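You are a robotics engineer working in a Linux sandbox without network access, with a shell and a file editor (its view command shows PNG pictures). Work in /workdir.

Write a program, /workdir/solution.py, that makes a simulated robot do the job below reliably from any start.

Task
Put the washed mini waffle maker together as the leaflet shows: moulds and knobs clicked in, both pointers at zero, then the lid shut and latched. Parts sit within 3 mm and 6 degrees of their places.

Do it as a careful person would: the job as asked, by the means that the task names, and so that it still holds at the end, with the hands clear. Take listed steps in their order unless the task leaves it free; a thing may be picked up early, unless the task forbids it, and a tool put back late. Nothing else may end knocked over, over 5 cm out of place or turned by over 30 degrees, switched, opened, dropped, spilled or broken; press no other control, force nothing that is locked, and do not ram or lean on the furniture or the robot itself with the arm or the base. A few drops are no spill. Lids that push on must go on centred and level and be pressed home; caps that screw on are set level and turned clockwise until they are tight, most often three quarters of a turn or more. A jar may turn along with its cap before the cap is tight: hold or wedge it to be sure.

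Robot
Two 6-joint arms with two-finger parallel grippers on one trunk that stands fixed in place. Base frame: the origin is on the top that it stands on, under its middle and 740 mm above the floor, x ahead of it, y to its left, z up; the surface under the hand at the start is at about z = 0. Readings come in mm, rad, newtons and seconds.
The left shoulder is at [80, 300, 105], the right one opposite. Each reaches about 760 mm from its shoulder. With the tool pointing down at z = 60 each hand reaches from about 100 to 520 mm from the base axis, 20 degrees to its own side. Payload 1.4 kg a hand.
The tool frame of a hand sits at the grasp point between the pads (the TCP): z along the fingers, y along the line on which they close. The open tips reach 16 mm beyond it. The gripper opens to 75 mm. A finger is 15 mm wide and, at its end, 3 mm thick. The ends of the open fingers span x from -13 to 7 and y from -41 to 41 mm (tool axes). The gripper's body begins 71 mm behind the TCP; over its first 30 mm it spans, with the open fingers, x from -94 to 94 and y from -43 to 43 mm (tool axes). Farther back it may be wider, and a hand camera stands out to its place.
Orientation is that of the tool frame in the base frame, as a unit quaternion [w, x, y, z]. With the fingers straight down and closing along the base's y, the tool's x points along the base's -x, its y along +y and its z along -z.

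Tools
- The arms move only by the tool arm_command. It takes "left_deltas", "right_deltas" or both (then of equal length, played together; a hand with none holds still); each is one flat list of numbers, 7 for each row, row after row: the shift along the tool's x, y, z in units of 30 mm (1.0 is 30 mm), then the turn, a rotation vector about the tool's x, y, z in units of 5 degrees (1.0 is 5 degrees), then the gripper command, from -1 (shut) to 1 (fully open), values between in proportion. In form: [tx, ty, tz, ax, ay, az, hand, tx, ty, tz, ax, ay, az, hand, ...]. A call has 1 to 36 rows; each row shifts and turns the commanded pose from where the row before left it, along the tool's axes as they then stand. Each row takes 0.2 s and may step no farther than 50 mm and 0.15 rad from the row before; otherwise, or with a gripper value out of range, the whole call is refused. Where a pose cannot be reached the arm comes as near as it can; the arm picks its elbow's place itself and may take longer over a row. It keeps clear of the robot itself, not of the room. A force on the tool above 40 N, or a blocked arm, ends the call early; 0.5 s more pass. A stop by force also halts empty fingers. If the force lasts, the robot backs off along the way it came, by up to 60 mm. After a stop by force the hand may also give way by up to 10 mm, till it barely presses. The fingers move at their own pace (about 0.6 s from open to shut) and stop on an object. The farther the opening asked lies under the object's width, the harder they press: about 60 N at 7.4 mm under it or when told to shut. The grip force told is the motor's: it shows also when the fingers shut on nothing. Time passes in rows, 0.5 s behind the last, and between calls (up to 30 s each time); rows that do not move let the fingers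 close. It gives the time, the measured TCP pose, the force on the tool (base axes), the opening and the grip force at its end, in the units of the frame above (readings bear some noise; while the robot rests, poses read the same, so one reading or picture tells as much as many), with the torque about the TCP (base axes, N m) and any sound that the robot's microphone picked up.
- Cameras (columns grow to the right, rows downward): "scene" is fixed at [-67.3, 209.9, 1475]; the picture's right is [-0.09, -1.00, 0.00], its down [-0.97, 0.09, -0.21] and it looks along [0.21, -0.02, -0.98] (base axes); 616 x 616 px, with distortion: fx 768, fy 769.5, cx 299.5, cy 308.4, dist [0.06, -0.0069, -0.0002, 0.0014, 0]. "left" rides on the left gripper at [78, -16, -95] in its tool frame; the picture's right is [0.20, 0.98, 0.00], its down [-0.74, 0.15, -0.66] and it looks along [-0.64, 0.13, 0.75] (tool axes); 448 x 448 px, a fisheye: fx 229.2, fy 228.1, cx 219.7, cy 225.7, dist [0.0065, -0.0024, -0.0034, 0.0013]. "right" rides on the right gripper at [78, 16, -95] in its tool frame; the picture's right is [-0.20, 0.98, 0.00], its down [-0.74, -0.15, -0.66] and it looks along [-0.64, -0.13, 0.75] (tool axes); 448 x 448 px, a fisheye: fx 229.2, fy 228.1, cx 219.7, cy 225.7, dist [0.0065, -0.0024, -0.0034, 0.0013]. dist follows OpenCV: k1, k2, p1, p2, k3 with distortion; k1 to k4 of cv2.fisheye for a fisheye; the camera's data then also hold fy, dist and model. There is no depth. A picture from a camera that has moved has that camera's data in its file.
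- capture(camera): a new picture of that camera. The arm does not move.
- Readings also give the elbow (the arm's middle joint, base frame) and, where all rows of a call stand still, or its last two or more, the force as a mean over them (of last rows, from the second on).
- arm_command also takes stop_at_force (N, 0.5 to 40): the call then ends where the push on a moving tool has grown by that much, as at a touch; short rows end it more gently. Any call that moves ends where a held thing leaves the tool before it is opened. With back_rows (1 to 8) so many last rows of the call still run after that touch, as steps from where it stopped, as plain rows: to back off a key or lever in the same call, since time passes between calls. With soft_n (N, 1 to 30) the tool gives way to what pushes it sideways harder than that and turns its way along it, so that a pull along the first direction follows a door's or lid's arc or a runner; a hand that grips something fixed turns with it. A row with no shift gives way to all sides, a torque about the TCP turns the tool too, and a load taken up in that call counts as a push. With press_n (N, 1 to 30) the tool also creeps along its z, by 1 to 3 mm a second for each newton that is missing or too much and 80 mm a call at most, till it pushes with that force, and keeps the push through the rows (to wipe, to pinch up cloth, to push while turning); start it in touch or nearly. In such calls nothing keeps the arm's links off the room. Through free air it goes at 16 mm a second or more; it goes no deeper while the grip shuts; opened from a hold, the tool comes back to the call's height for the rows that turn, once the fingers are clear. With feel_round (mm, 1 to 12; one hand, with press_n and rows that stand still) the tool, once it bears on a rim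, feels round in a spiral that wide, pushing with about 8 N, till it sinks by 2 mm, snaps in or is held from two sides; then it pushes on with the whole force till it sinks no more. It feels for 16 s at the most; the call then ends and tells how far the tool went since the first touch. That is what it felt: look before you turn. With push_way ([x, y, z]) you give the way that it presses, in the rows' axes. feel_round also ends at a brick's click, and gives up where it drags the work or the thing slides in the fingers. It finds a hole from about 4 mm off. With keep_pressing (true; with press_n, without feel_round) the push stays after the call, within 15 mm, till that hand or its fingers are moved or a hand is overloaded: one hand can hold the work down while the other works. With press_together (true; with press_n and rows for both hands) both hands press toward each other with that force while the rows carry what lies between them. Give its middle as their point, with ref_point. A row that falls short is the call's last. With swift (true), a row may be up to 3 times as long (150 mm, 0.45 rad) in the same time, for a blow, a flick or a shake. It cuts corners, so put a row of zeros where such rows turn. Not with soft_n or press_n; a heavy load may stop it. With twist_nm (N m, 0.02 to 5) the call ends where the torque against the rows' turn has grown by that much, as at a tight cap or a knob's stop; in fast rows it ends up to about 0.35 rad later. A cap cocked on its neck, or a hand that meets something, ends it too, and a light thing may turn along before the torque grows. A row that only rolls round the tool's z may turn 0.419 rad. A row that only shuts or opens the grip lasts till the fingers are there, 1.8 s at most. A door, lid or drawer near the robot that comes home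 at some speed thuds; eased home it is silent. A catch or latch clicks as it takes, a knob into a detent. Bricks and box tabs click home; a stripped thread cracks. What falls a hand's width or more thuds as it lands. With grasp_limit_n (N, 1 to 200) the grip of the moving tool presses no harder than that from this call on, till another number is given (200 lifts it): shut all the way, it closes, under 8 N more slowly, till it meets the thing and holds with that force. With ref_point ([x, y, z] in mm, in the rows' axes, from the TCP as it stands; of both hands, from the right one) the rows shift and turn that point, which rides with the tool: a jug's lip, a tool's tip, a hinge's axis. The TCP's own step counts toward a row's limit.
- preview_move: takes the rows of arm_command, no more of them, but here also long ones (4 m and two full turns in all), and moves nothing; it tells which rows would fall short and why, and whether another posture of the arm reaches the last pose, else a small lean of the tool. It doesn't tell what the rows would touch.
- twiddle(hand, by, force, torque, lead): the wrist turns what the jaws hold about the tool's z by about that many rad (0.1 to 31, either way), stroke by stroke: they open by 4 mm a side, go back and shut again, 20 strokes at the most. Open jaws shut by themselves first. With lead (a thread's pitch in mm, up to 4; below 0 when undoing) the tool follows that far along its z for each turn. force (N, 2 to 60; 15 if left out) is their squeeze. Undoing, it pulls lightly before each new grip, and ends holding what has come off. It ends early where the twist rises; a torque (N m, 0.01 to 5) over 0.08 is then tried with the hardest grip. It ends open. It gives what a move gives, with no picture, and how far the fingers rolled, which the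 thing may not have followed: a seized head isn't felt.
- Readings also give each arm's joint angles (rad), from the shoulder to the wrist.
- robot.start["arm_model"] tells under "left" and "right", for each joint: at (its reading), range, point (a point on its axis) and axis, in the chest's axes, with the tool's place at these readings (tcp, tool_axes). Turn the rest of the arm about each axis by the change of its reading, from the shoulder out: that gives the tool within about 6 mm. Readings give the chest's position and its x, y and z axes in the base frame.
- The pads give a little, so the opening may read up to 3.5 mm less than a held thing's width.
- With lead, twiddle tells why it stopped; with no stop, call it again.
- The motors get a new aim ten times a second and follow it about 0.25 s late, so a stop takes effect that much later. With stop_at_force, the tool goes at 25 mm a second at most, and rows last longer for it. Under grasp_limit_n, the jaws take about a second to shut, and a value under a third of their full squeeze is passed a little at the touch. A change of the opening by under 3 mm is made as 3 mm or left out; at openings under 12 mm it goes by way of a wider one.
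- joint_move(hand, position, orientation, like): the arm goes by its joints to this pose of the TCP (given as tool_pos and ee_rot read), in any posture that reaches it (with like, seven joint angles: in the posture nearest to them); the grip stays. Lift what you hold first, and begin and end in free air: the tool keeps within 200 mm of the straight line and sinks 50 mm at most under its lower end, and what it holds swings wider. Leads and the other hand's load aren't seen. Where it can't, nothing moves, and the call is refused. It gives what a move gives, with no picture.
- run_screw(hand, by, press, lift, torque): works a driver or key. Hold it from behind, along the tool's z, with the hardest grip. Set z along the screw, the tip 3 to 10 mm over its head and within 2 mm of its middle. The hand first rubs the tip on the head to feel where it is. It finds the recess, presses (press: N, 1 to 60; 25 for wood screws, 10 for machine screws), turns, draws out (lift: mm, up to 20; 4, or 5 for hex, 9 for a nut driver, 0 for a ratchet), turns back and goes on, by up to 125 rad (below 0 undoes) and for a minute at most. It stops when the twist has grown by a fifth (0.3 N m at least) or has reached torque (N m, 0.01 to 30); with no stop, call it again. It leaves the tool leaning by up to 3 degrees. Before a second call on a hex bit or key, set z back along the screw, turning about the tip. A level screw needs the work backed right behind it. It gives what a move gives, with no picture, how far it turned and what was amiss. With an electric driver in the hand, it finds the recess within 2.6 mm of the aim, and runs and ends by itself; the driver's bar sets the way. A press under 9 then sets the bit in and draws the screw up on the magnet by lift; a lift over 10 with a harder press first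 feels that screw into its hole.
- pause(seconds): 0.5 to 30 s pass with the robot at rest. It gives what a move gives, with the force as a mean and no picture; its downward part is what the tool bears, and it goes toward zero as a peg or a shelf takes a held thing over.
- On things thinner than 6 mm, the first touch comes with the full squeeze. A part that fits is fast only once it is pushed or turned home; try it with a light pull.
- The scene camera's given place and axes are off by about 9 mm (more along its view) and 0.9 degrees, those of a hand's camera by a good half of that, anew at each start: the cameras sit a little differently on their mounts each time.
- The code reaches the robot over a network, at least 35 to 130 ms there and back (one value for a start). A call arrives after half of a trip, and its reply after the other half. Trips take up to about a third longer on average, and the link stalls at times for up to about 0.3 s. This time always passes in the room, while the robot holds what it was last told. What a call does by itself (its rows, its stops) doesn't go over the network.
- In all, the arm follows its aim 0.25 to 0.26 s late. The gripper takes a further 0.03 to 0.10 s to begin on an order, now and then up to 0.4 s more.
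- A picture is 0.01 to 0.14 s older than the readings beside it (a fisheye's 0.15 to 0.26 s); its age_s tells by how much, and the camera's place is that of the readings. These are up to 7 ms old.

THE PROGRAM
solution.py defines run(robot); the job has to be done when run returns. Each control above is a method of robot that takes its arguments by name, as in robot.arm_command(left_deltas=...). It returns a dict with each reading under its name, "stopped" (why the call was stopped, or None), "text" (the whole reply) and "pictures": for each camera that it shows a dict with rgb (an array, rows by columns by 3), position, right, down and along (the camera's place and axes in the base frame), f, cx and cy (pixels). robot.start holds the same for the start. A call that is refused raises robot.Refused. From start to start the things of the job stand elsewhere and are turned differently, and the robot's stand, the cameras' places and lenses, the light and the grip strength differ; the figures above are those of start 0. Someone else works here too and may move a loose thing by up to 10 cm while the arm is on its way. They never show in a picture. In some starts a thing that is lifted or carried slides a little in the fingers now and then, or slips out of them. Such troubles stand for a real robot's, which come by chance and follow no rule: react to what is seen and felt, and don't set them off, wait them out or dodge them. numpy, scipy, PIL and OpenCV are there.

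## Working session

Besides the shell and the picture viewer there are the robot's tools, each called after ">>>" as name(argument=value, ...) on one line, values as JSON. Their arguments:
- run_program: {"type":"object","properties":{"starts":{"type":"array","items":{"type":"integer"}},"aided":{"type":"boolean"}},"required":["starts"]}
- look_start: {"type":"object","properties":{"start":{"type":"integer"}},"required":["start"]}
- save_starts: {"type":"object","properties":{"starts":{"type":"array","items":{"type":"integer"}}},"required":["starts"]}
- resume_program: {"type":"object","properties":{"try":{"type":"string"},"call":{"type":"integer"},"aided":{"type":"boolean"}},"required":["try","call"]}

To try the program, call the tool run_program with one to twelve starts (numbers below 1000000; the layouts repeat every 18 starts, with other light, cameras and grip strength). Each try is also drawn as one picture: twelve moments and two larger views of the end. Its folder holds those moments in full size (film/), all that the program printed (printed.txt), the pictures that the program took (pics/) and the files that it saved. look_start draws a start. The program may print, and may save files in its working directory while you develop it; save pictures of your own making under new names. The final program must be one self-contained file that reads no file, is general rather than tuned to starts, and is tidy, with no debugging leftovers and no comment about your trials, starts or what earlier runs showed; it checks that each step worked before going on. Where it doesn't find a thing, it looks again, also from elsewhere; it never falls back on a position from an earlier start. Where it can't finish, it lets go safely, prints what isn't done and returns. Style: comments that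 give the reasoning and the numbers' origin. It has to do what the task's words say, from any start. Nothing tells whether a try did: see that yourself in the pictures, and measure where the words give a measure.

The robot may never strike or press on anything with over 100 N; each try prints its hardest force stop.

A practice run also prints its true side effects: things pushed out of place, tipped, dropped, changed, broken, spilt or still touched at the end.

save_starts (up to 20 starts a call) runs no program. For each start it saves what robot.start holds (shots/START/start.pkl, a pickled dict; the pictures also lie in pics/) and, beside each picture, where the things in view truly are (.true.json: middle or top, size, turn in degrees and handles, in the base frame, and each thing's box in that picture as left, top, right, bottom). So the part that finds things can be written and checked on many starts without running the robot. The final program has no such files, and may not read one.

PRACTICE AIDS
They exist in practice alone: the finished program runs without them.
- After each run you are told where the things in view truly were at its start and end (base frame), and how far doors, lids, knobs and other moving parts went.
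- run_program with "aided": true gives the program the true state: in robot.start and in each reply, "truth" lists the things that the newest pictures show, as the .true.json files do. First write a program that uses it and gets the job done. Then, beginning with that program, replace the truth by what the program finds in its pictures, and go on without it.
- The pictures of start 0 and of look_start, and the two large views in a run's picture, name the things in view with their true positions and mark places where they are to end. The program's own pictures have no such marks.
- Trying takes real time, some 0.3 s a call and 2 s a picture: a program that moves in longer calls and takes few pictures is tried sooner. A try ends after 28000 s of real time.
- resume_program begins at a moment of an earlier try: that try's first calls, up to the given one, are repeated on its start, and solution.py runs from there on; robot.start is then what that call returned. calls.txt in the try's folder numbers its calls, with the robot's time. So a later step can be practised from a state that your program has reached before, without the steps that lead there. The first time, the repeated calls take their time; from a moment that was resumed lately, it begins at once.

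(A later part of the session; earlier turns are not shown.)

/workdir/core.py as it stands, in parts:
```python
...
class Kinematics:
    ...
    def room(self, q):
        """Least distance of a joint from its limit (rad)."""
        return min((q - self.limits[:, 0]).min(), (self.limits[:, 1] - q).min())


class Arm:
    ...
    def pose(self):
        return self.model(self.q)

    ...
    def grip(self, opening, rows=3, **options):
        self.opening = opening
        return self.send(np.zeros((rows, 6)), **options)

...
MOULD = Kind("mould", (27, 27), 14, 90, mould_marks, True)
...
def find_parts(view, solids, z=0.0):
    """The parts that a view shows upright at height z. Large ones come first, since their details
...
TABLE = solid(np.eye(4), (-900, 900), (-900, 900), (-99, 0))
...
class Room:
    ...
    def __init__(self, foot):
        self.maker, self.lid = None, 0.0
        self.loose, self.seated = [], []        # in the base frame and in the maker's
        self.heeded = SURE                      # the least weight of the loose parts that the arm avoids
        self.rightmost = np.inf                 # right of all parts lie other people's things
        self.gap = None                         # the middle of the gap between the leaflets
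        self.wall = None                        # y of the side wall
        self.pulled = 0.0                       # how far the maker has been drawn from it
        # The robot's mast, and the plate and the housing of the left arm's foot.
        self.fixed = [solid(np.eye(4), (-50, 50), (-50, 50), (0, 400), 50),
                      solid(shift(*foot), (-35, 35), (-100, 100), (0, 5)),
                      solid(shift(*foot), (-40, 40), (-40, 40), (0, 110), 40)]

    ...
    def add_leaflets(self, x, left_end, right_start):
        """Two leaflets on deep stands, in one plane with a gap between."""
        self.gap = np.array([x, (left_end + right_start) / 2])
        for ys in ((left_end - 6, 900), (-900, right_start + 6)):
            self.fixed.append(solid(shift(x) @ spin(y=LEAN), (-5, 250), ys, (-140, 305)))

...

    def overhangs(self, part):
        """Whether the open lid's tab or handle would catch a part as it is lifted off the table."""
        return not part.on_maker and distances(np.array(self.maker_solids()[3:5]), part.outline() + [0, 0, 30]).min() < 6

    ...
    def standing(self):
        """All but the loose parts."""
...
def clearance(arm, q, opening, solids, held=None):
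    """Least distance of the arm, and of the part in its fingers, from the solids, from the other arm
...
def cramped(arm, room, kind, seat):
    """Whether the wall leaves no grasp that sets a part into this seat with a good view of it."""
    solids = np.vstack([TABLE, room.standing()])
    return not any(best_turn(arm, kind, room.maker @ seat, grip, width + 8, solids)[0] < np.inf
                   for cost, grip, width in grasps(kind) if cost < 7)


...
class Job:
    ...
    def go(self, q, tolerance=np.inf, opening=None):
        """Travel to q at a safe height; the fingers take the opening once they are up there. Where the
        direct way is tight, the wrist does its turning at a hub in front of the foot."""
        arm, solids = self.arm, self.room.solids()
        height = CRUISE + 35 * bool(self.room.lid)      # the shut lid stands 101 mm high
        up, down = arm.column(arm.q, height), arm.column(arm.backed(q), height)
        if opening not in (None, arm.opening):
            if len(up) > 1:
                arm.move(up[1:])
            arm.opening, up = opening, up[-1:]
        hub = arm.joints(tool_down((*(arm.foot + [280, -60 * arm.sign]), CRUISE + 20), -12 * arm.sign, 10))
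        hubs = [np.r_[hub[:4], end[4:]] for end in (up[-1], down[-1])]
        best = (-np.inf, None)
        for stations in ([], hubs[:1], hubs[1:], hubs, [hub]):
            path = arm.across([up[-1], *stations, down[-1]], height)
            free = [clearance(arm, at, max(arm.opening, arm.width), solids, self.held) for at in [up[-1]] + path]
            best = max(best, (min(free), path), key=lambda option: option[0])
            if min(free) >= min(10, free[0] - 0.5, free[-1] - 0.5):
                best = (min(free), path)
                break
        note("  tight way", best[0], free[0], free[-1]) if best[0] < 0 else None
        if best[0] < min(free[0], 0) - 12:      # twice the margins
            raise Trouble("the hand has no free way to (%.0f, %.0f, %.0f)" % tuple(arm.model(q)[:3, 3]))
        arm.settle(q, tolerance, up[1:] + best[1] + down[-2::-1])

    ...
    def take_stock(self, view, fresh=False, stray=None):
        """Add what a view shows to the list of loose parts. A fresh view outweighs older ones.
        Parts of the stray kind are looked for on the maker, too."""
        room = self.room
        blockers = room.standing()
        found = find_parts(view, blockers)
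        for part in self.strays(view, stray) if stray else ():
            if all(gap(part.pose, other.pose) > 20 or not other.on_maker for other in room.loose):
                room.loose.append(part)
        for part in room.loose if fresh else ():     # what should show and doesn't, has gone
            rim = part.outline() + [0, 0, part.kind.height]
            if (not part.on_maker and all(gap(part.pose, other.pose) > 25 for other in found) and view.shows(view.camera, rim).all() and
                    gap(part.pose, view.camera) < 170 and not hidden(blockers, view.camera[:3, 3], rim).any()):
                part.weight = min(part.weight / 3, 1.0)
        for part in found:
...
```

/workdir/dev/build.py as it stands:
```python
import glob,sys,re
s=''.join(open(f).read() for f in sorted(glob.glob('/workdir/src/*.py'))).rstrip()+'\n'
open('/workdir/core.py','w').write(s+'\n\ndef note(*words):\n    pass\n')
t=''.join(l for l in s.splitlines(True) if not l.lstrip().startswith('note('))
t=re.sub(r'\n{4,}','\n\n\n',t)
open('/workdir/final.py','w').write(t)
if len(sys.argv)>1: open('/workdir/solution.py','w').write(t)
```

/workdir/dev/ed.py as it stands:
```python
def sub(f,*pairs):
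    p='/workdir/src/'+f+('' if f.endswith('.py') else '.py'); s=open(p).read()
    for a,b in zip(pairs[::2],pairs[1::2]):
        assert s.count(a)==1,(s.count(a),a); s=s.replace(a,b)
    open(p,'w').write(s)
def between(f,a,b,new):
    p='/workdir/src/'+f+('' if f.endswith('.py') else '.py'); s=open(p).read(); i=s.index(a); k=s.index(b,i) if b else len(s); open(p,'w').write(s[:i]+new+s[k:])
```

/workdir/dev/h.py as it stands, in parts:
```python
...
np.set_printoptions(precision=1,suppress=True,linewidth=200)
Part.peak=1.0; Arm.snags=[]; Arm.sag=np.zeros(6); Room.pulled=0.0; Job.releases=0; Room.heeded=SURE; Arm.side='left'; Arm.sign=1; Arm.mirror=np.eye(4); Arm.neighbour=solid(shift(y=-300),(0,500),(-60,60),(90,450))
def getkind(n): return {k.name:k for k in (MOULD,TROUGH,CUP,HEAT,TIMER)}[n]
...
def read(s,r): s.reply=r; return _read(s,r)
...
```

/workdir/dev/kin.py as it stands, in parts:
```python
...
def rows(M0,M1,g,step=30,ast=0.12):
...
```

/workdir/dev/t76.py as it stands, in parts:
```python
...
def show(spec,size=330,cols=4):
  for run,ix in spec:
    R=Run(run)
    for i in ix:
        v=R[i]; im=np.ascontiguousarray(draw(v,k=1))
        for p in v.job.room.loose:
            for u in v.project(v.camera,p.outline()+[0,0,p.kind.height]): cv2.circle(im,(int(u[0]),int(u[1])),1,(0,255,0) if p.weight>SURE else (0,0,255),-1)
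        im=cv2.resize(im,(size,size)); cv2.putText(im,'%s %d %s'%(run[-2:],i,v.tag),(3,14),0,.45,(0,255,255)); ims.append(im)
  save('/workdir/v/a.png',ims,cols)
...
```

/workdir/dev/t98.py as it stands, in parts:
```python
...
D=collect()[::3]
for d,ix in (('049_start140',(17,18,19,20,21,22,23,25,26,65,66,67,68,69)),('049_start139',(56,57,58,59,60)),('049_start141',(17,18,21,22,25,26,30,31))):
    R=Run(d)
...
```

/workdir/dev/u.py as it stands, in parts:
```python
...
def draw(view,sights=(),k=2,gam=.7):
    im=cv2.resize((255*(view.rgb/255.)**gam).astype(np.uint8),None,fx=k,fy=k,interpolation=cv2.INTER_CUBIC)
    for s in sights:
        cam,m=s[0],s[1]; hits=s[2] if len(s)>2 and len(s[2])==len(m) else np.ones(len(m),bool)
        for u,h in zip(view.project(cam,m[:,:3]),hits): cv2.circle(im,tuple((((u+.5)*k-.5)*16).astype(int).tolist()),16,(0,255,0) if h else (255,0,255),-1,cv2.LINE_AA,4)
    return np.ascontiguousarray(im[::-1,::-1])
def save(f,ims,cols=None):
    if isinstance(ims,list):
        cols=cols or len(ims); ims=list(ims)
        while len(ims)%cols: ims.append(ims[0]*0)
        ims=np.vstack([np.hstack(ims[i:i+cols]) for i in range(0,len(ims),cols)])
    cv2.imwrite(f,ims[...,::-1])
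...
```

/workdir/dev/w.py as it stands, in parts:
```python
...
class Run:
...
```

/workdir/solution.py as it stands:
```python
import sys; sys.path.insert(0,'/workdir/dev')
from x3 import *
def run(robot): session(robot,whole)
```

```bash
cd /workdir; cat src/30_vision.py; cat dev/w.py dev/u.py; cat dev/x3.py
```

```text
# --------------------------------------------------------------------------- pictures and edges
# There is no depth, but every thing's shape is known. A thing is found by laying short pieces of
# its edges ("marks") over a picture and moving them until they lie on the picture's edges.
# A mark is a row: point (3), direction along the edge (3), direction across it (3), kind, half length.

LINE, BRIGHTER, DARKER, EITHER = 0, 1, -1, 2    # a dark line, or a step toward the "across" side


def edge(start, end, across, kind, spacing=9.0):
    start, end = np.array(start, float), np.array(end, float)
    length = np.linalg.norm(end - start)
    count = max(1, round(length / spacing))
    return np.array([np.r_[start + (end - start) * (i + 0.5) / count, (end - start) / length, across,
                           kind, length / count / 2] for i in range(count)])


def rectangle(half_x, half_y, z, side, kind, corner=2.0, spacing=9.0):
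    """The four straight sides; "across" points outward (side 1) or inward (side -1)."""
    x, y = half_x - corner, half_y - corner
    return np.vstack([edge((s * half_x, -y, z), (s * half_x, y, z), (s * side, 0, 0), kind, spacing)
                      for s in (1, -1)] +
                     [edge((-x, s * half_y, z), (x, s * half_y, z), (0, s * side, 0), kind, spacing)
                      for s in (1, -1)])


def circle(radius, z, side, kind, count=16):
    angles = (np.arange(count) + 0.5) * 2 * np.pi / count
    return np.array([[radius * c, radius * s, z, -s, c, 0, side * c, side * s, 0, kind, 1.5]
                     for c, s in zip(np.cos(angles), np.sin(angles))])


def moved(pose, marks):
    turn = pose[:3, :3].T
    return np.hstack([carry(pose, marks[:, :3]), marks[:, 3:6] @ turn, marks[:, 6:9] @ turn, marks[:, 9:]])


def facing(marks, eye):
    """Sine of the angle under which the eye sees the wall that each mark's "across" stands on."""
    sight = eye - marks[:, :3]
    return (sight * marks[:, 6:9]).sum(1) / np.linalg.norm(sight, axis=1)


# Outline of the fingers as the hand's camera sees it, in the tool's axes with the fingers
# shut: side, ends of the edge, outward direction, least opening at which it shows.
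FINGER_EDGES = [
    (1, (6.2, 22.56, -65.8), (6.09, 22.67, -52.96), (0, 1, 0), 0),
    (1, (6.37, 21.28, -48.15), (6.97, 5.02, -10.86), (0, 1, 0), 0),
    (1, (7.24, 4.42, -4.47), (7.22, 1.43, 12.13), (0, 1, 0), 0),
    (1, (-50.11, 2.84, -34.51), (-7.18, -0.33, 10.75), (0, -1, 0), 8),
    (1, (6.98, -23.46, -65.38), (6.59, -33.85, -65.48), (0, 0, 1), 55),
    (-1, (4.7, -26.02, -57.76), (4.93, -8.0, -15.08), (0, -1, 0), 0),
    (-1, (4.68, -6.44, -8.86), (4.5, -3.12, 10.0), (0, -1, 0), 0),
    (-1, (-51.64, -1.65, -36.15), (-9.7, 0.91, 10.59), (0, 1, 0), 44),
    (-1, (1.12, -24.05, -63.19), (-25.18, -23.73, -63.36), (0, -1, -0.3), 44)]
FINGER_HULL = np.array([[7, 0, 16], [7, 3, 16], [-3, 0, 16], [-3, 3, 16], [7, 27, -60], [-55, 27, -60],
                        [-55, 0, -40], [7, 0, -70], [7, 27, -72]], float)


class View:
    """A picture of the hand's fisheye camera, with the readings that belong to it."""

    def __init__(self, arm, picture):
        self.arm, self.q, self.width = arm, arm.q.copy(), arm.width
        self.rgb = np.ascontiguousarray(picture["rgb"])
        self.gray = self.rgb.astype(np.float32).mean(2)
        self.focal = np.array([picture["f"], picture["fy"]])
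        self.centre = np.array([picture["cx"], picture["cy"]])
        self.dist = picture["dist"]
        self.mask = None

    @property
    def camera(self):
        return self.arm.model(self.q) @ self.arm.mount

    def project(self, camera, points):
        local = (np.asarray(points, float) - camera[:3, 3]) @ camera[:3, :3]
        radius = np.hypot(local[..., 0], local[..., 1]) + 1e-9
        angle = np.arctan2(radius, local[..., 2])
        square, k = np.minimum(angle, 1.4) ** 2, self.dist
        bent = angle * (1 + square * (k[0] + square * (k[1] + square * (k[2] + square * k[3]))))
        return local[..., :2] * (bent / radius)[..., None] * self.focal + self.centre

    @property
    def free(self):
        """Pixels inside the lens's circle that show neither the fingers nor the gripper's body."""
        if self.mask is None:
            mask = np.ones(self.gray.shape, np.uint8)
            cv2.circle(mask, tuple(np.round(self.centre).astype(int).tolist()), 252, 0, -1)
            body = [[x, y, z] for x in (-94, 8) for y in (-43, 0, 43) for z in (-68, -150)]
            fingers = [(FINGER_HULL + [0, self.width / 2, 0]) * [1, side, 1] for side in (1, -1)]
            for corners in fingers + [body]:
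                outline = cv2.convexHull(self.project(self.arm.mount, corners).astype(np.int32))
                cv2.fillConvexPoly(mask, outline, 1)
            mask[[0, -1]] = mask[:, [0, -1]] = 1
            self.mask = cv2.dilate(mask, np.ones((7, 7), np.uint8)) == 0
        return self.mask

    def shows(self, camera, points):
        pixel = np.round(self.project(camera, points)).astype(int).clip(0, len(self.gray) - 1)
        return self.free[pixel[..., 1], pixel[..., 0]]

    def sample(self, image, pixels, how=cv2.INTER_CUBIC):
        grid = pixels.reshape(len(pixels), -1, 2).astype(np.float32)
        values = cv2.remap(image, grid, None, how, borderMode=cv2.BORDER_REPLICATE)
        return values.reshape(pixels.shape[:-1] + image.shape[2:])

    def find_edges(self, camera, marks, reach):
        """For each mark, the best edge of its kind within reach (pixels) across it: its place,
        the direction across in the picture, and its contrast relative to the brightness there."""
        blur, fine = max(0.8, reach / 5), 0.5
        along = marks[:, None, 3:6] * marks[:, 10, None, None] * np.linspace(-0.8, 0.8, 5)[:, None]
        pixels = self.project(camera, marks[:, None, :3] + along)
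        across = (pixels[:, 4] - pixels[:, 0])[:, ::-1] * [-1, 1]
        across /= np.linalg.norm(across, axis=1, keepdims=True) + 1e-9
        side = self.project(camera, marks[:, :3] + marks[:, 6:9] / 2) - pixels[:, 2]
        across *= np.where((side * across).sum(1, keepdims=True) < 0, -1, 1)
        steps = np.arange(-reach - 3, reach + 3.01, fine)
        profile = self.sample(self.gray, pixels[:, :, None] + across[:, None, None] * steps[:, None]).mean(1)
        slope = gaussian_filter1d(profile, blur / fine, order=1) * blur / fine
        bend = gaussian_filter1d(profile, blur / fine, order=2) * (blur / fine) ** 2
        kind = marks[:, 9:10]
        signal = np.where(kind == LINE, bend, np.where(kind == EITHER, np.abs(slope), slope * kind))
        contrast = (signal - (kind == LINE) * np.abs(slope) / 2) / (gaussian_filter1d(profile, 6) + 10)
        peak = (signal >= np.roll(signal, 1, 1)) & (signal > np.roll(signal, -1, 1)) & (np.abs(steps) <= reach)
        merit = np.where(peak, contrast * np.exp(-0.5 * (steps / reach) ** 2), 0)
        row, best = np.arange(len(marks)), merit.argmax(1).clip(1, len(steps) - 2)
        before, top, after = (signal[row, best + i] for i in (-1, 0, 1))
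        offset = steps[best] + fine * np.clip((before - after) / np.minimum(2 * (before + after) - 4 * top, -1e-9), -1, 1)
        return pixels[:, 2] + across * offset[:, None], across, np.where(merit[row, best] > 0, contrast[row, best], 0)


class Fit:
    """A thing's pose after fitting its marks to one or more views.

    sights(pose) lists (view, camera, marks in the thing's own frame). The pose may leave the prior
    by about spread (mm and degrees, in the thing's axes). The search narrows by reaches.
    """

    def __init__(self, sights, prior, spread, reaches, start=None, faint=0.04):
        stiffness = 1 / np.r_[spread[:3], np.radians(spread[3:])] ** 2
        nudges = [from_six(six) for six in np.diag([0.1, 0.1, 0.1, 0.001, 0.001, 0.001])]
        self.pose = prior if start is None else start
        self.share, self.count = 0.0, 0     # of the marks that end on an edge
        for reach in reaches:
            rows, used = [], sights(self.pose)
            for view, camera, marks in used:
                if len(marks):
                    local = inv(self.pose) @ camera
                    found, across, contrast = view.find_edges(local, marks, reach)
                    misses = [((view.project(inv(nudge) @ local, marks[:, :3]) - found) * across).sum(1)
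                              for nudge in [np.eye(4)] + nudges]
                    rows.append(np.column_stack([contrast] + misses))
            if not rows:
                return
            rows = np.vstack(rows)
            trust, miss = np.minimum(rows[:, 0] / faint, 1), rows[:, 1]
            slopes = (rows[:, 2:] - miss[:, None]) / [0.1, 0.1, 0.1, 0.001, 0.001, 0.001]
            off, step = to_six(inv(prior) @ self.pose), np.zeros(6)
            for scale in reach * np.array([0.6, 0.4, 0.3, 0.2, 0.2, 0.2]):
                # Cauchy weights: marks that found the wrong edge soon count for nothing.
                weight = trust ** 2 / (1 + ((miss + slopes @ step) / scale) ** 2) / (2 * scale) ** 2
                normal = slopes.T @ (slopes * weight[:, None]) + np.diag(stiffness)
                step = -np.linalg.solve(normal, slopes.T @ (weight * miss) + stiffness * off)
            self.pose = self.pose @ from_six(step)
        self.marks = np.vstack([marks for _, _, marks in used])
        hits = (np.abs(miss + slopes @ step) < 0.7) & (trust > 0.5)
        self.share, self.count = hits.mean(), int(hits.sum())


def calibrate_mount(arm, views):
    """Where the camera sits on the hand, from the outline of the dark fingers at several openings."""
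    # The fitted thing is the hand, in a frame at the nominal camera, where the mount's errors arise.
    sights = [(view, np.eye(4), moved(inv(arm.mount) @ arm.mirror, np.vstack(
        [moved(shift(y=side * view.width / 2), edge(a, b, out, BRIGHTER, 6.0))
         for side, a, b, out, least in FINGER_EDGES if view.width >= least]))) for view in views]
    fit = Fit(lambda pose: sights, np.eye(4), (6, 6, 6, 0.5, 0.5, 0.5), (25, 15, 8, 4, 3, 2), faint=0.15)
    if fit.share < 0.5:
        raise Trouble("the camera does not make out the fingers")
    arm.mount = arm.mount @ inv(fit.pose)
    for view in views:
        view.mask = None

"""offline access to harness logs"""
import sys,os; sys.path.insert(0,'/workdir/dev'); os.environ.setdefault('OMP_NUM_THREADS','1')
_d=os.getcwd(); os.chdir('/tmp'); import h; os.chdir(_d)
from u import *
import core
core.note=lambda *w: print(*map(h.fmt,w))
_Part=core.Part; core.Part.peak=1.0; core.Arm.snags=[]; core.Arm.sag=np.zeros(6); core.Room.pulled=0.0
class Run:
    def __init__(s,name): s.L=pickle.load(open(f'/workdir/runs/{name}/log.pkl','rb')); s.name=name
    def __len__(s): return len(s.L)
    def __getitem__(s,i):
        tag,pic,st,tr=s.L[i]; j=h.upgrade(pickle.loads(st)); v=View(j.arm,pic); v.tag=tag; v.truth=tr; v.job=j; return v
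def sheet(run,ix,cols=4,size=340,half=None):
    R=Run(run) if isinstance(run,str) else run; ims=[]
    for i in ix:
        v=R[i]; im=cv2.resize(draw(v,k=1),(size,size)) if half is None else crop(v,v.arm.mount,np.array([0,0,25.]),half,size)
        cv2.putText(im,'%d %s'%(i,v.tag),(3,14),0,.45,(0,255,255)); ims.append(im)
    save('/workdir/v/a.png',ims,cols)
if __name__=='__main__':
    sheet(sys.argv[1],[int(a) for a in sys.argv[5:]],int(sys.argv[2]),int(sys.argv[3]),int(sys.argv[4]) or None)
import sys,pickle,glob,time; sys.path.insert(0,'/workdir')
from core import *
np.set_printoptions(precision=2,suppress=True,linewidth=170)
class Fake:
    def __init__(s,start): s.start=start
def draw(view,sights=(),k=2,gam=.7):
    im=cv2.resize((255*(view.rgb/255.)**gam).astype(np.uint8),None,fx=k,fy=k,interpolation=cv2.INTER_CUBIC)
    for s in sights:
        cam,m=s[0],s[1]; hits=s[2] if len(s)>2 and len(s[2])==len(m) else np.ones(len(m),bool)
        for u,h in zip(view.project(cam,m[:,:3]),hits): cv2.circle(im,tuple((((u+.5)*k-.5)*16).astype(int).tolist()),16,(0,255,0) if h else (255,0,255),-1,cv2.LINE_AA,4)
    return np.ascontiguousarray(im[::-1,::-1])
def save(f,ims,cols=None):
    if isinstance(ims,list):
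        cols=cols or len(ims); ims=list(ims)
        while len(ims)%cols: ims.append(ims[0]*0)
        ims=np.vstack([np.hstack(ims[i:i+cols]) for i in range(0,len(ims),cols)])
    cv2.imwrite(f,ims[...,::-1])
def load(f):
    L=pickle.load(open(f,'rb')); arm=Arm(Fake(L['start'])); arm.offsets,arm.base,arm.mount=L['cal']; V=[]
    for tag,r,p,t in L['log']:
        arm.read(r); v=View(arm,p); v.tag=tag; v.truth=t; V.append(v)
    return L,arm,V
def crop(view,cam,pt,half=40,size=320,sights=(),gam=.7):
    u=view.project(cam,pt); k=size/(2*half)
    A=np.array([[-k,0,size/2+k*u[0]],[0,-k,size/2+k*u[1]]])
    im=cv2.warpAffine((255*(view.rgb/255.)**gam).astype(np.uint8),A,(size,size),flags=cv2.INTER_CUBIC)
    for s in sights:
        c,m=s[0],s[1]; hits=s[2] if len(s)>2 and len(s[2])==len(m) else np.ones(len(m),bool)
        for p,h in zip(view.project(c,m[:,:3]),hits): cv2.circle(im,tuple(((A@np.r_[p,1])*16).astype(int).tolist()),24,(0,255,0) if h else (255,0,255),-1,cv2.LINE_AA,4)
    return im
from h import *
def tr(j,part,tag):
    T=j.arm.robot.truth or []; T=T['things'] if isinstance(T,dict) else T
    c=(j.room.maker@part.pose)[:2,3]; P=[t for t in T if t['name']==part.kind.name and t['centre'][2]>30]
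    m=[t['yaw'] for t in T if t['name']=='mini waffle maker']
    if not P: return note('  TRUE',tag,'none')
    t=min(P,key=lambda t:np.hypot(*(np.array(t['centre'][:2])-c))); note('  TRUE',tag,t['centre'],'tilt',t['tilt'],'yaw',t['yaw'],m)
_l,_r,_p=Job.lie_of,Job.reading_of,Job.put
def lie_of(j,p): o=_l(j,p); tr(j,p,'lie %s'%(None if o is None else o[:3,3])); return o
def reading_of(j,p): o=_r(j,p); tr(j,p,'reading %.1f'%o); return o
Job.lie_of,Job.reading_of=lie_of,reading_of
_a=Job.assemble
def assemble(j):
    _a(j); j.arm.robot.capture(camera='scene'); T=j.arm.robot.truth or []; T=T['things'] if isinstance(T,dict) else T
    for t in T:
        if t['centre'][2]>25: note('  FINAL',t['name'],t['centre'],'tilt',t['tilt'],'yaw',t['yaw'])
Job.assemble=assemble
```

```bash
cd /workdir; cp -r src src_bak_051; cat src/85_lid.py; grep -n "FLOOR =" src/*.py; sed -n 95,158p src/40_maker.py
```

```text
    # ---- the lid and the latch

    def straddle(self, grip, opening):
        """Bring the open fingers down to this pose of the tool in the maker's frame."""
        arm, room = self.arm, self.room
        self.go(arm.above(self.reach(room.maker @ grip), 35), 3, opening)
        for _ in range(3):
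            before = room.maker
            q = self.reach(self.locate(arm.look()) @ grip)
            if gap(before @ grip, room.maker @ grip) < 10:
                break
            self.go(arm.above(q, 35), 3)
        arm.settle(arm.above(q, 25), 1)
        if arm.descend(q)["stopped"]:
            raise Trouble("the fingers met something at the maker")
        note("straddle", to_six(inv(room.maker @ grip) @ arm.pose) * [1, 1, 1, 57, 57, 57])

    def pinch(self, width, force):
        """Shut the fingers on a piece of the maker that is so wide."""
        arm, play = self.arm, self.arm.opening - width
        arm.grip(0, 6, grasp_limit_n=force)
        note("pinch", arm.width)
        if not -4 < arm.width - width < play / 2:       # pads that stand askew read wider
            raise Trouble("the fingers closed to %.1f mm on the maker, not to %d" % (arm.width, width))

    def locate(self, view):
        """The maker's pose from a close view; if it isn't where it was, it is searched for."""
        room = self.room
        maker = self.sight_knobs(view) if room.lid else self.sight_maker(view)
        if maker is None and room.lid:
            raise Trouble("the knobs of the shut maker are not where they were")
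        if maker is None:
            maker = room.maker = self.find_maker(view)
        return maker

    def sight_knobs(self, view):
        """The maker's pose from its two knobs, which the shut lid doesn't hide, or None."""
        room = self.room
        knobs = [part for part in room.seated if part.kind.period == 360]
        span = gap(knobs[0].pose, knobs[1].pose)

        def sights(pose):
            marks = np.vstack([moved(knob.pose, part_sight(view, view.camera, knob.kind, pose @ knob.pose)[2])
                               for knob in knobs])
            return [(view, view.camera, marks)]

        # One knob, which may be all that the fingers leave in view, confirms the maker where it was.
        fit = Fit(sights, room.maker, (6, 6, 1.5, 0.3, 0.3, 1.5), (6, 4, 3, 2, 2))
        note("  knobs", fit.share, fit.count, to_six(inv(room.maker) @ fit.pose) * [1, 1, 1, 57, 57, 57])
        if fit.share < 0.6 or fit.count < 20:
            spots = [pose[:3, 3] for kind, pose, _ in candidates(view, knobs[0].pose[2, 3]) if kind is TIMER]
            guesses = [flat(*(a + b)[:2] / 2, np.degrees(np.arctan2(b[0] - a[0], a[1] - b[1]))) @ shift(-knobs[0].pose[0, 3])
                       for a, b in itertools.permutations(spots, 2) if a[1] > b[1] and abs(np.linalg.norm(a - b) - span) < 6]
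            fit = max((Fit(sights, guess, (6, 6, 1.5, 0.3, 0.3, 4), (6, 4, 3, 2, 2)) for guess in guesses + [room.maker]),
                      key=lambda fit: fit.count)
            note("  knobs", fit.share, fit.count, len(guesses), to_six(inv(room.maker) @ fit.pose) * [1, 1, 1, 57, 57, 57])
            if fit.share < 0.5 or fit.count < 35:
                return None
        room.maker = flat(*fit.pose[:2, 3], yaw_of(fit.pose))
        return fit.pose

    def clear_way(self):
        """Move aside the loose parts that the pull on the maker would hem in."""
        room = self.room
        for _ in range(6):
            part = next((part for part in room.loose if part.weight > SURE and room.in_the_way(part)), None)
            if part is None:
                return
            part = self.inspect(part)
            if part and room.in_the_way(part) and not self.move_aside(part, lambda there: True):
                return

    def make_room(self):
        """Draw the maker from the wall by its handle, and square it to the wall, till the hand has room."""
        arm, room = self.arm, self.room
        for _ in range(2):
            if not room.pull():
                return
            self.straddle(handle_grasp(*plan_lid(arm, room)[0]), 60)
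            self.pinch(42, 2 * LID_GRIP)
            start, before = arm.pose, room.maker
            # The wrist gives way by some 6 mm before the maker follows.
            goals = [shift(y=-6) @ room.drawn() @ handle_grasp(0, 4, skew) for skew in range(0, 27, 2)]
            goal = next((goal for goal in goals if arm.joints(goal, 0.04) is not None), goals[-1])
            for _ in arm.follow(arm.line(start, goal, 6.0), 5, 45):
                note("  pull", _, arm.pose[:3, 3] - start[:3, 3], arm.force)
                # The maker trails its handle like a cart, so the way across turns it.
                x, y = carry(inv(before), [start[:3, 3], arm.pose[:3, 3]]).T[:2]
                room.maker = before @ flat(0, y[1] - y[0], np.degrees((x[0] - x[1]) / y[0]))
            self.let_go(60)
            arm.rise(35)
            self.locate(arm.look())
            room.pulled += before[1, 3] - room.maker[1, 3]

    def swing_lid(self):
        """Lead the lid over by its handle, and ease it home as far as the hand has room."""
        arm, room = self.arm, self.room
        way = plan_lid(arm, room)
        if way[-1, 0] < 150:
            raise Trouble("the hand has no room to shut the lid")
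        self.straddle(handle_grasp(*way[0]), 60)
        self.pinch(42, LID_GRIP)
        note("lid to", way[-1], way[:, 1].min(), way[:, 1].max(), way[:, 2].max())
        path = np.array([self.reach(room.maker @ handle_grasp(*step), -0.03) for step in way])
        squeeze = np.interp(way[:, 2], (0, 5), (LID_GRIP, 10))      # pads that stand askew twist the handle
        at = 0
        for tries_left in (2, 1, 0):
            try:
                for _ in arm.follow(path[at + 1:], 10, force=squeeze[at + 1:]):
                    note("  lid", _, *[(np.degrees(np.arctan2(z, -y)) + 97.4) % 360 - 90 for x, y, z in [carry(inv(room.maker @ HINGE) @ arm.pose, (-1, 0, 6))]], *[(np.hypot(y, z) - 194.9, x) for x, y, z in [carry(inv(room.maker @ HINGE) @ arm.pose, (-1, 0, 6))]], arm.force, arm.width)
                    if arm.width < 30:
                        raise Trouble("the handle slipped from the fingers")
                break
            except Trouble:
                at = np.argmin([np.linalg.norm((arm.model(q) - arm.pose)[:3, 3]) for q in path])
                upright = (way[:, 0] > 45) & (way[:, 0] < 145)      # about there the hinge's friction holds the lid
                room.lid = 180.0 * (way[at, 0] > 45)
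                if not upright[at]:
                    raise
                if not (tries_left and self.catch_lid(path[at])):
                    self.tip_lid(path[upright])
                    raise
        room.lid = 180.0
        if way[-1, 0] > 174:
            arm.press(5, rows=8)
            arm.grip(60)
        else:
            self.let_go(60)
        arm.rise(35)

    def catch_lid(self, q):
        """Take the handle again where it got away; returns whether it was still there."""
        arm = self.arm
        if arm.width < 30:
            arm.grip(75)
            list(arm.follow([q], 3))
            arm.grip(0, 6, grasp_limit_n=GENTLE)
        note("  caught", arm.width)
        return arm.width > 30

    def tip_lid(self, arc):
        """A lid that may be standing would block the arm. The open fingers pass back along this arc
        of the handle, and the shut ones forward again, which tips it shut."""
        arm = self.arm
        arm.grip(75)
        arm.move(list(arc[np.abs(arc - arm.q).max(1).argmin()::-1]))
        arm.grip(0)
        arm.move(list(np.linspace(arc[:-1], arc[1:], 2, endpoint=False, axis=1).reshape(-1, 6)))

    def look_at_front(self):
        """Find the maker by its knobs, and see whether the lid hides the base's seats."""
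        room = self.room
        for place, heading in (((-140, 10, 130), 80), ((-150, -20, 150), 45), ((-180, -30, 170), 20)):
            view = self.look_from(carry(room.maker, place), yaw_of(room.maker) + heading, 10)
            if view and self.sight_knobs(view) is not None:
                room.lid = 180.0 if self.sight_maker(view) is None else 0.0
                return
        raise Trouble("the maker's knobs are not to be seen")

    def lift_flap(self):
        """Raise the latch's flap by its sides, till the fingers would meet the lid."""
        arm, room = self.arm, self.room
        # Near its own foot the arm has no room for the camera behind the fingers, unless it turns aside.
        choice = first_clear(arm, room, flap_grasp, (0, 55), itertools.product((0, -8, -16, -24, -30), (25, 32, 18)), 42)
        note("flap", choice)
        self.straddle(flap_grasp(self.flap, *choice), 42)
        self.pinch(30, 30)
        angles = np.arange(56, self.flap, -8)[::-1]
        for _ in arm.follow([self.reach(room.maker @ flap_grasp(angle, *choice)) for angle in angles], 4, 55):
            x, z = carry(inv(room.maker @ LATCH) @ arm.pose, (2, 0, 10))[::2]
            note("  flap", _, "a", np.degrees(np.arctan2(z, -x)) - 4.6, "r", np.hypot(x, z) - 25.1, arm.force, arm.width)
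            if arm.width < 24:
                raise Trouble("the latch's flap slipped from the fingers")
            self.flap = max(np.degrees(np.arctan2(z, -x)) - 5, 0)
        self.let_go(44)
        arm.rise(30)

    def push_flap(self):
        """Push the flap upright with the side of the shut fingers. Its catch resists over the last
        8 degrees, so the fingers aim beyond upright and the push grows till it clicks."""
        arm, room = self.arm, self.room
        choice = first_clear(arm, room, flap_push, (40, 90), itertools.product((90, -90, -70, 70, -50, 50), (14, 22)), 0)
        first = shift(-7) @ flap_push(40, *choice)
        self.go(arm.above(self.reach(room.maker @ first), 35), 3, 0)
        q = self.reach(self.locate(arm.look()) @ first)
        arm.settle(arm.above(q, 25), 1.5)
        arm.descend(q)
        clicks = arm.clicks
        list(arm.follow([self.reach(room.maker @ flap_push(angle, *choice)) for angle in range(40, 90, 8)], 3, 45))
        # Each joint's command now gains by what that joint lacks, some 1.5 N a call, so the soft wrist keeps its lean.
        beyond = self.reach(room.maker @ shift(10) @ flap_push(90, *choice))
        for _ in range(30):
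            home = arm.clicks > clicks          # one more push takes it right home
            arm.move(list(np.linspace(arm.q_aim, arm.q_aim + 0.7 * (beyond - arm.q), 4)[1:]))
            note("  lean", carry(inv(room.maker) @ arm.pose @ inv(flap_push(90, *choice)), (-118, 0, 77)), np.degrees(np.arcsin((inv(room.maker) @ arm.pose)[0, 2])), arm.force)
            if home or np.linalg.norm(arm.force) > 34 or gap(arm.pose, arm.model(beyond)) < 1.5:    # the robot stops at 40 N
                break
        resisted = np.linalg.norm(arm.force) > 10
        self.let_go(0)
        self.latched = arm.clicks > clicks
        self.flap = 80.0 if self.latched or resisted else 0.0       # else it wasn't in the way
        arm.slide(room.maker[:3, 0] * -20, 3)
        arm.rise(30)
        if not self.latched:
            raise Trouble("the latch did not click")

    def close(self):
        """Shut the lid and latch it; each round begins with what the last look has shown."""
        room, troubled = self.room, False
        for _ in range(7):
            try:
                if troubled:
                    self.recover()
                    self.look_at_front()
                troubled = False
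                if not room.lid:
                    if plan_lid(self.arm, room)[-1, 0] < 178:
                        self.make_room()
                    self.swing_lid()
                    self.look_at_front()
                elif self.flap < 35:
                    self.lift_flap()
                else:
                    self.push_flap()
                    return
            except Trouble as trouble:
                print("Trying again:", trouble)
                note("TROUBLE", trouble)
                troubled = True
        raise Trouble("the lid could not be shut and latched")

    # ---- the end

    def withdraw(self):
        """Let go of anything held, and take the hand away from the maker."""
        self.recover()
        self.go(self.reach(tool_down((*(self.arm.foot + [250, -130]), 150), -25, 15)), opening=75)

    def undone(self):
        missing = [kind.name for kind, _ in self.empty_seats()]
        return (["%s (%d) not seated" % (name, missing.count(name)) for name in dict.fromkeys(missing)] +
                ["lid not shut"] * (not self.room.lid) + ["lid not latched"] * (not self.latched))


def run(robot):
    job = Job(robot)
    for steps in ((job.explore, job.assemble, job.close), (job.withdraw,)):
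        try:
            for step in steps:
                step()
        except Trouble as trouble:
            print("Stopped:", trouble)
    print("Not done: " + ", ".join(job.undone()) if job.undone() else "Done: all parts seated, lid shut and latched.")
src/40_maker.py:6:FLOOR = 37.0                # height of the plates, on which the parts sit
        return np.r_[(np.array(errors) / [0.7, 0.7, 0.7, 0.004, 0.004, 0.004]).ravel(), values[:9] / spread]

    q, camera = sightings[0]
    first = arm.model(q) @ arm.mount @ inv(camera)
    best = least_squares(misses, np.r_[np.zeros(9), first[:2, 3], yaw_of(first)], loss="soft_l1",
                         x_scale=np.r_[spread, 5, 5, 1])
    return flat(*best.x[9:]), np.sqrt(np.mean(misses(best.x) ** 2))


def find_wall(views, maker):
    """The side wall's foot as a line y = y0 + slope * x: a step from the bright table to the duller
    wall that lies in the same place in all views, unlike the arm's shadows."""
    nearest = carry(maker, [[104, 77, 0], [-151, 77, 0]])[:, 1].max()
    xs, ys = np.arange(40.0, 500.0, 6.0), np.arange(nearest - 40, nearest + 200, 2.0)
    best = (0.0, nearest + 15, 0.0)
    for slope in np.arange(-0.08, 0.081, 0.01):
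        x, y = np.meshgrid(xs, ys, indexing="ij")
        points = np.stack([x, y + slope * (x - maker[0, 3]), np.zeros_like(x)], -1)
        total, count = np.zeros(len(ys)), np.full(len(ys), 25.0)
        for view in views:
            eye = view.camera[:3, 3]
            over = carry(inv(maker), points + (eye - points) * (FLOOR + 8) / eye[2])
            seen = view.shows(view.camera, points) & (np.linalg.norm(points - eye, axis=2) < 2 * eye[2])
            seen &= (over[..., 1] > 82) | (over[..., 0] < -156)
            light = view.sample(np.log(view.gray + 10), view.project(view.camera, points), cv2.INTER_LINEAR)
            step = -gaussian_filter1d(light, 1.0, order=1)
            total += (np.clip(step, -0.04, 0.04) * seen).sum(0)
            count += seen.sum(0)
        score = total / count * (ys > nearest)
        best = max(best, (score.max(), ys[score.argmax()], slope))
    return best


def find_leaflets(views, maker, wall):
    """The leaflets behind the work: x of their foot, and y of both sides of the gap between them.
    Their plane is the one on which the views' prints agree. The sides of the dull gap are the only
    steps of the light that run the whole way up."""
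    views = [view for view in views if view.camera[0, 2] > 0.2]
    lights = [np.log(view.gray + 10) for view in views]
    inks = [np.clip(cv2.GaussianBlur(light, (0, 0), 1.5) - cv2.GaussianBlur(light, (0, 0), 6), -0.2, 0.2)
            for light in lights]

    def stack(images, x, ys, ups, farthest):
        y, up = np.meshgrid(ys, ups)
        points = carry(shift(x) @ spin(y=LEAN), np.stack([0 * y, y, up], -1))
        seen = [view.shows(view.camera, points) & (np.linalg.norm(points - view.camera[:3, 3], axis=2) < farthest)
                for view in views]
        return np.array([view.sample(image, view.project(view.camera, points), cv2.INTER_LINEAR)
                         for view, image in zip(views, images)]), np.array(seen)

    def agreement(x):
        ink, seen = stack(inks, x, np.arange(wall - 500, wall, 3.0), np.arange(0, 300, 3.0), 420)
        total, own, count = (seen * ink).sum(0), (seen * ink ** 2).sum(0), seen.sum(0)
        return ((total ** 2 - own) / np.maximum(count - 1, 1)).sum() / ((own * (count > 1)).sum() + 10)

    rough = max(maker[0, 3] + np.arange(100, 290, 8.0), key=agreement)
    x = max(rough + np.arange(-6, 7, 3.0), key=agreement)
    ys = np.arange(wall - 380, wall - 800, -3.0)        # the left leaflet is 440 mm wide and stands by the wall
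    light, seen = stack(lights, x, ys, np.arange(110, 260, 3.0), 520)       # lower down, the table shows in the gap
    steps = (seen * gaussian_filter1d(light, 1.5, order=1).clip(-0.03, 0.03)).sum((0, 1)) / (seen.sum((0, 1)) + 10)
    left_end = ys[np.argmin(steps * (ys > wall - 560))]
    return x, left_end, ys[np.argmax(steps * (ys < left_end - 100))]
```

```bash
cd /workdir/dev; cat > /tmp/e1.py <<'E'
import sys; sys.path.insert(0,'/workdir/dev')
from ed import *
sub('60_room',
"""        self.rightmost = np.inf                 # right of all parts lie other people's things
""","""        self.rightmost = np.inf                 # y of the part that lies farthest to the right
        self.border = -np.inf                   # y at which the neighbour's place begins
""",
"""        self.gap = np.array([x, (left_end + right_start) / 2])
""","""        self.gap, self.border = np.array([x, (left_end + right_start) / 2]), right_start
""",
'''        """Two leaflets on deep stands, in one plane with a gap between."""''',
'''        """Two leaflets on deep stands, in one plane with a gap between. The right one is the neighbour's."""''',
"""    def overhangs(self, part):
""","""    def owns(self, part):
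        \"\"\"Whether a find lies on this side of the neighbour's place, whose dishes may pass for the small parts.\"\"\"
        return part.pose[1, 3] > self.border + (-80 if part.kind.height == MOULD.height else 30)

    def overhangs(self, part):
""")
sub('80_job',
"found = find_parts(view, blockers)\n","found = [part for part in find_parts(view, blockers) if room.owns(part)]\n",
"            arm.grip(0)\n            if arm.width < self","            arm.grip(0, 6)\n            if arm.width < self",
"""            free = [clearance(arm, at, max(arm.opening, arm.width), solids, self.held) for at in [up[-1]] + path]
""","""            # Empty fingers have got to their new opening after five rows.
            free = [clearance(arm, at, max(arm.opening, arm.width * (row < 5 or self.held is not None)), solids, self.held)
                    for row, at in enumerate([up[-1]] + path)]
""")
sub('70_plan',
'''    """Whether the wall leaves no grasp that sets a part into this seat with a good view of it."""
    solids = np.vstack([TABLE, room.standing()])
''','''    """Whether the wall leaves no grasp that sets a part into this seat with a good view of it.
    A steel part may have to be taken again, off its seat and with the fingers wider, which takes 8 mm more."""
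    solids = np.vstack([TABLE, room.standing()])
    solids[WALL, 13] += 8 * (not kind.clicks)
''')
E
grep -n "self.fixed" ../src/*.py
```

```text
../src/60_room.py:48:        self.fixed = [solid(np.eye(4), (-50, 50), (-50, 50), (0, 400), 50),
../src/60_room.py:54:        self.fixed.append(solid(flat(self.maker[0, 3], y, np.degrees(slope)), (-900, 900), (-2, 300), (0, 900)))
../src/60_room.py:60:            self.fixed.append(solid(shift(x) @ spin(y=LEAN), (-5, 250), ys, (-140, 305)))
../src/60_room.py:93:            return np.array(self.fixed)
../src/60_room.py:97:        return np.array(self.fixed + self.maker_solids() + shafts + seated)
```

```bash
cd /workdir/dev; python - <<'E'
s=open('/tmp/e1.py').read()
s=s.replace("""    solids = np.vstack([TABLE, room.standing()])
    solids[WALL, 13] += 8 * (not kind.clicks)
""","""    solids = np.vstack([room.standing(), TABLE])
    solids[:len(room.fixed), 12:15] += 8 * (not kind.clicks)
""").replace("(-80 if part.kind.height == MOULD.height else 30)","(-80 if part.kind is MOULD else 30)")
exec(s)
E
sed -i 's/Job.releases=0;/Job.releases=0; Room.border=-np.inf;/' h.py; python build.py; python - <<'E'
from w import *
ims=[]
for run,ix in (('049_start140',(56,57,63,71)),('051_start154',(48,49)),('051_start151',(60,66))):
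    R=Run(run)
    for i in ix:
        v=R[i]; im=cv2.resize(draw(v,k=1),(400,400)); cv2.putText(im,'%s %d %s'%(run[-3:],i,v.tag),(3,14),0,.45,(0,255,255)); ims.append(im)
save('/workdir/v/a.png',ims,4)
E
```

```text
(no output)
```

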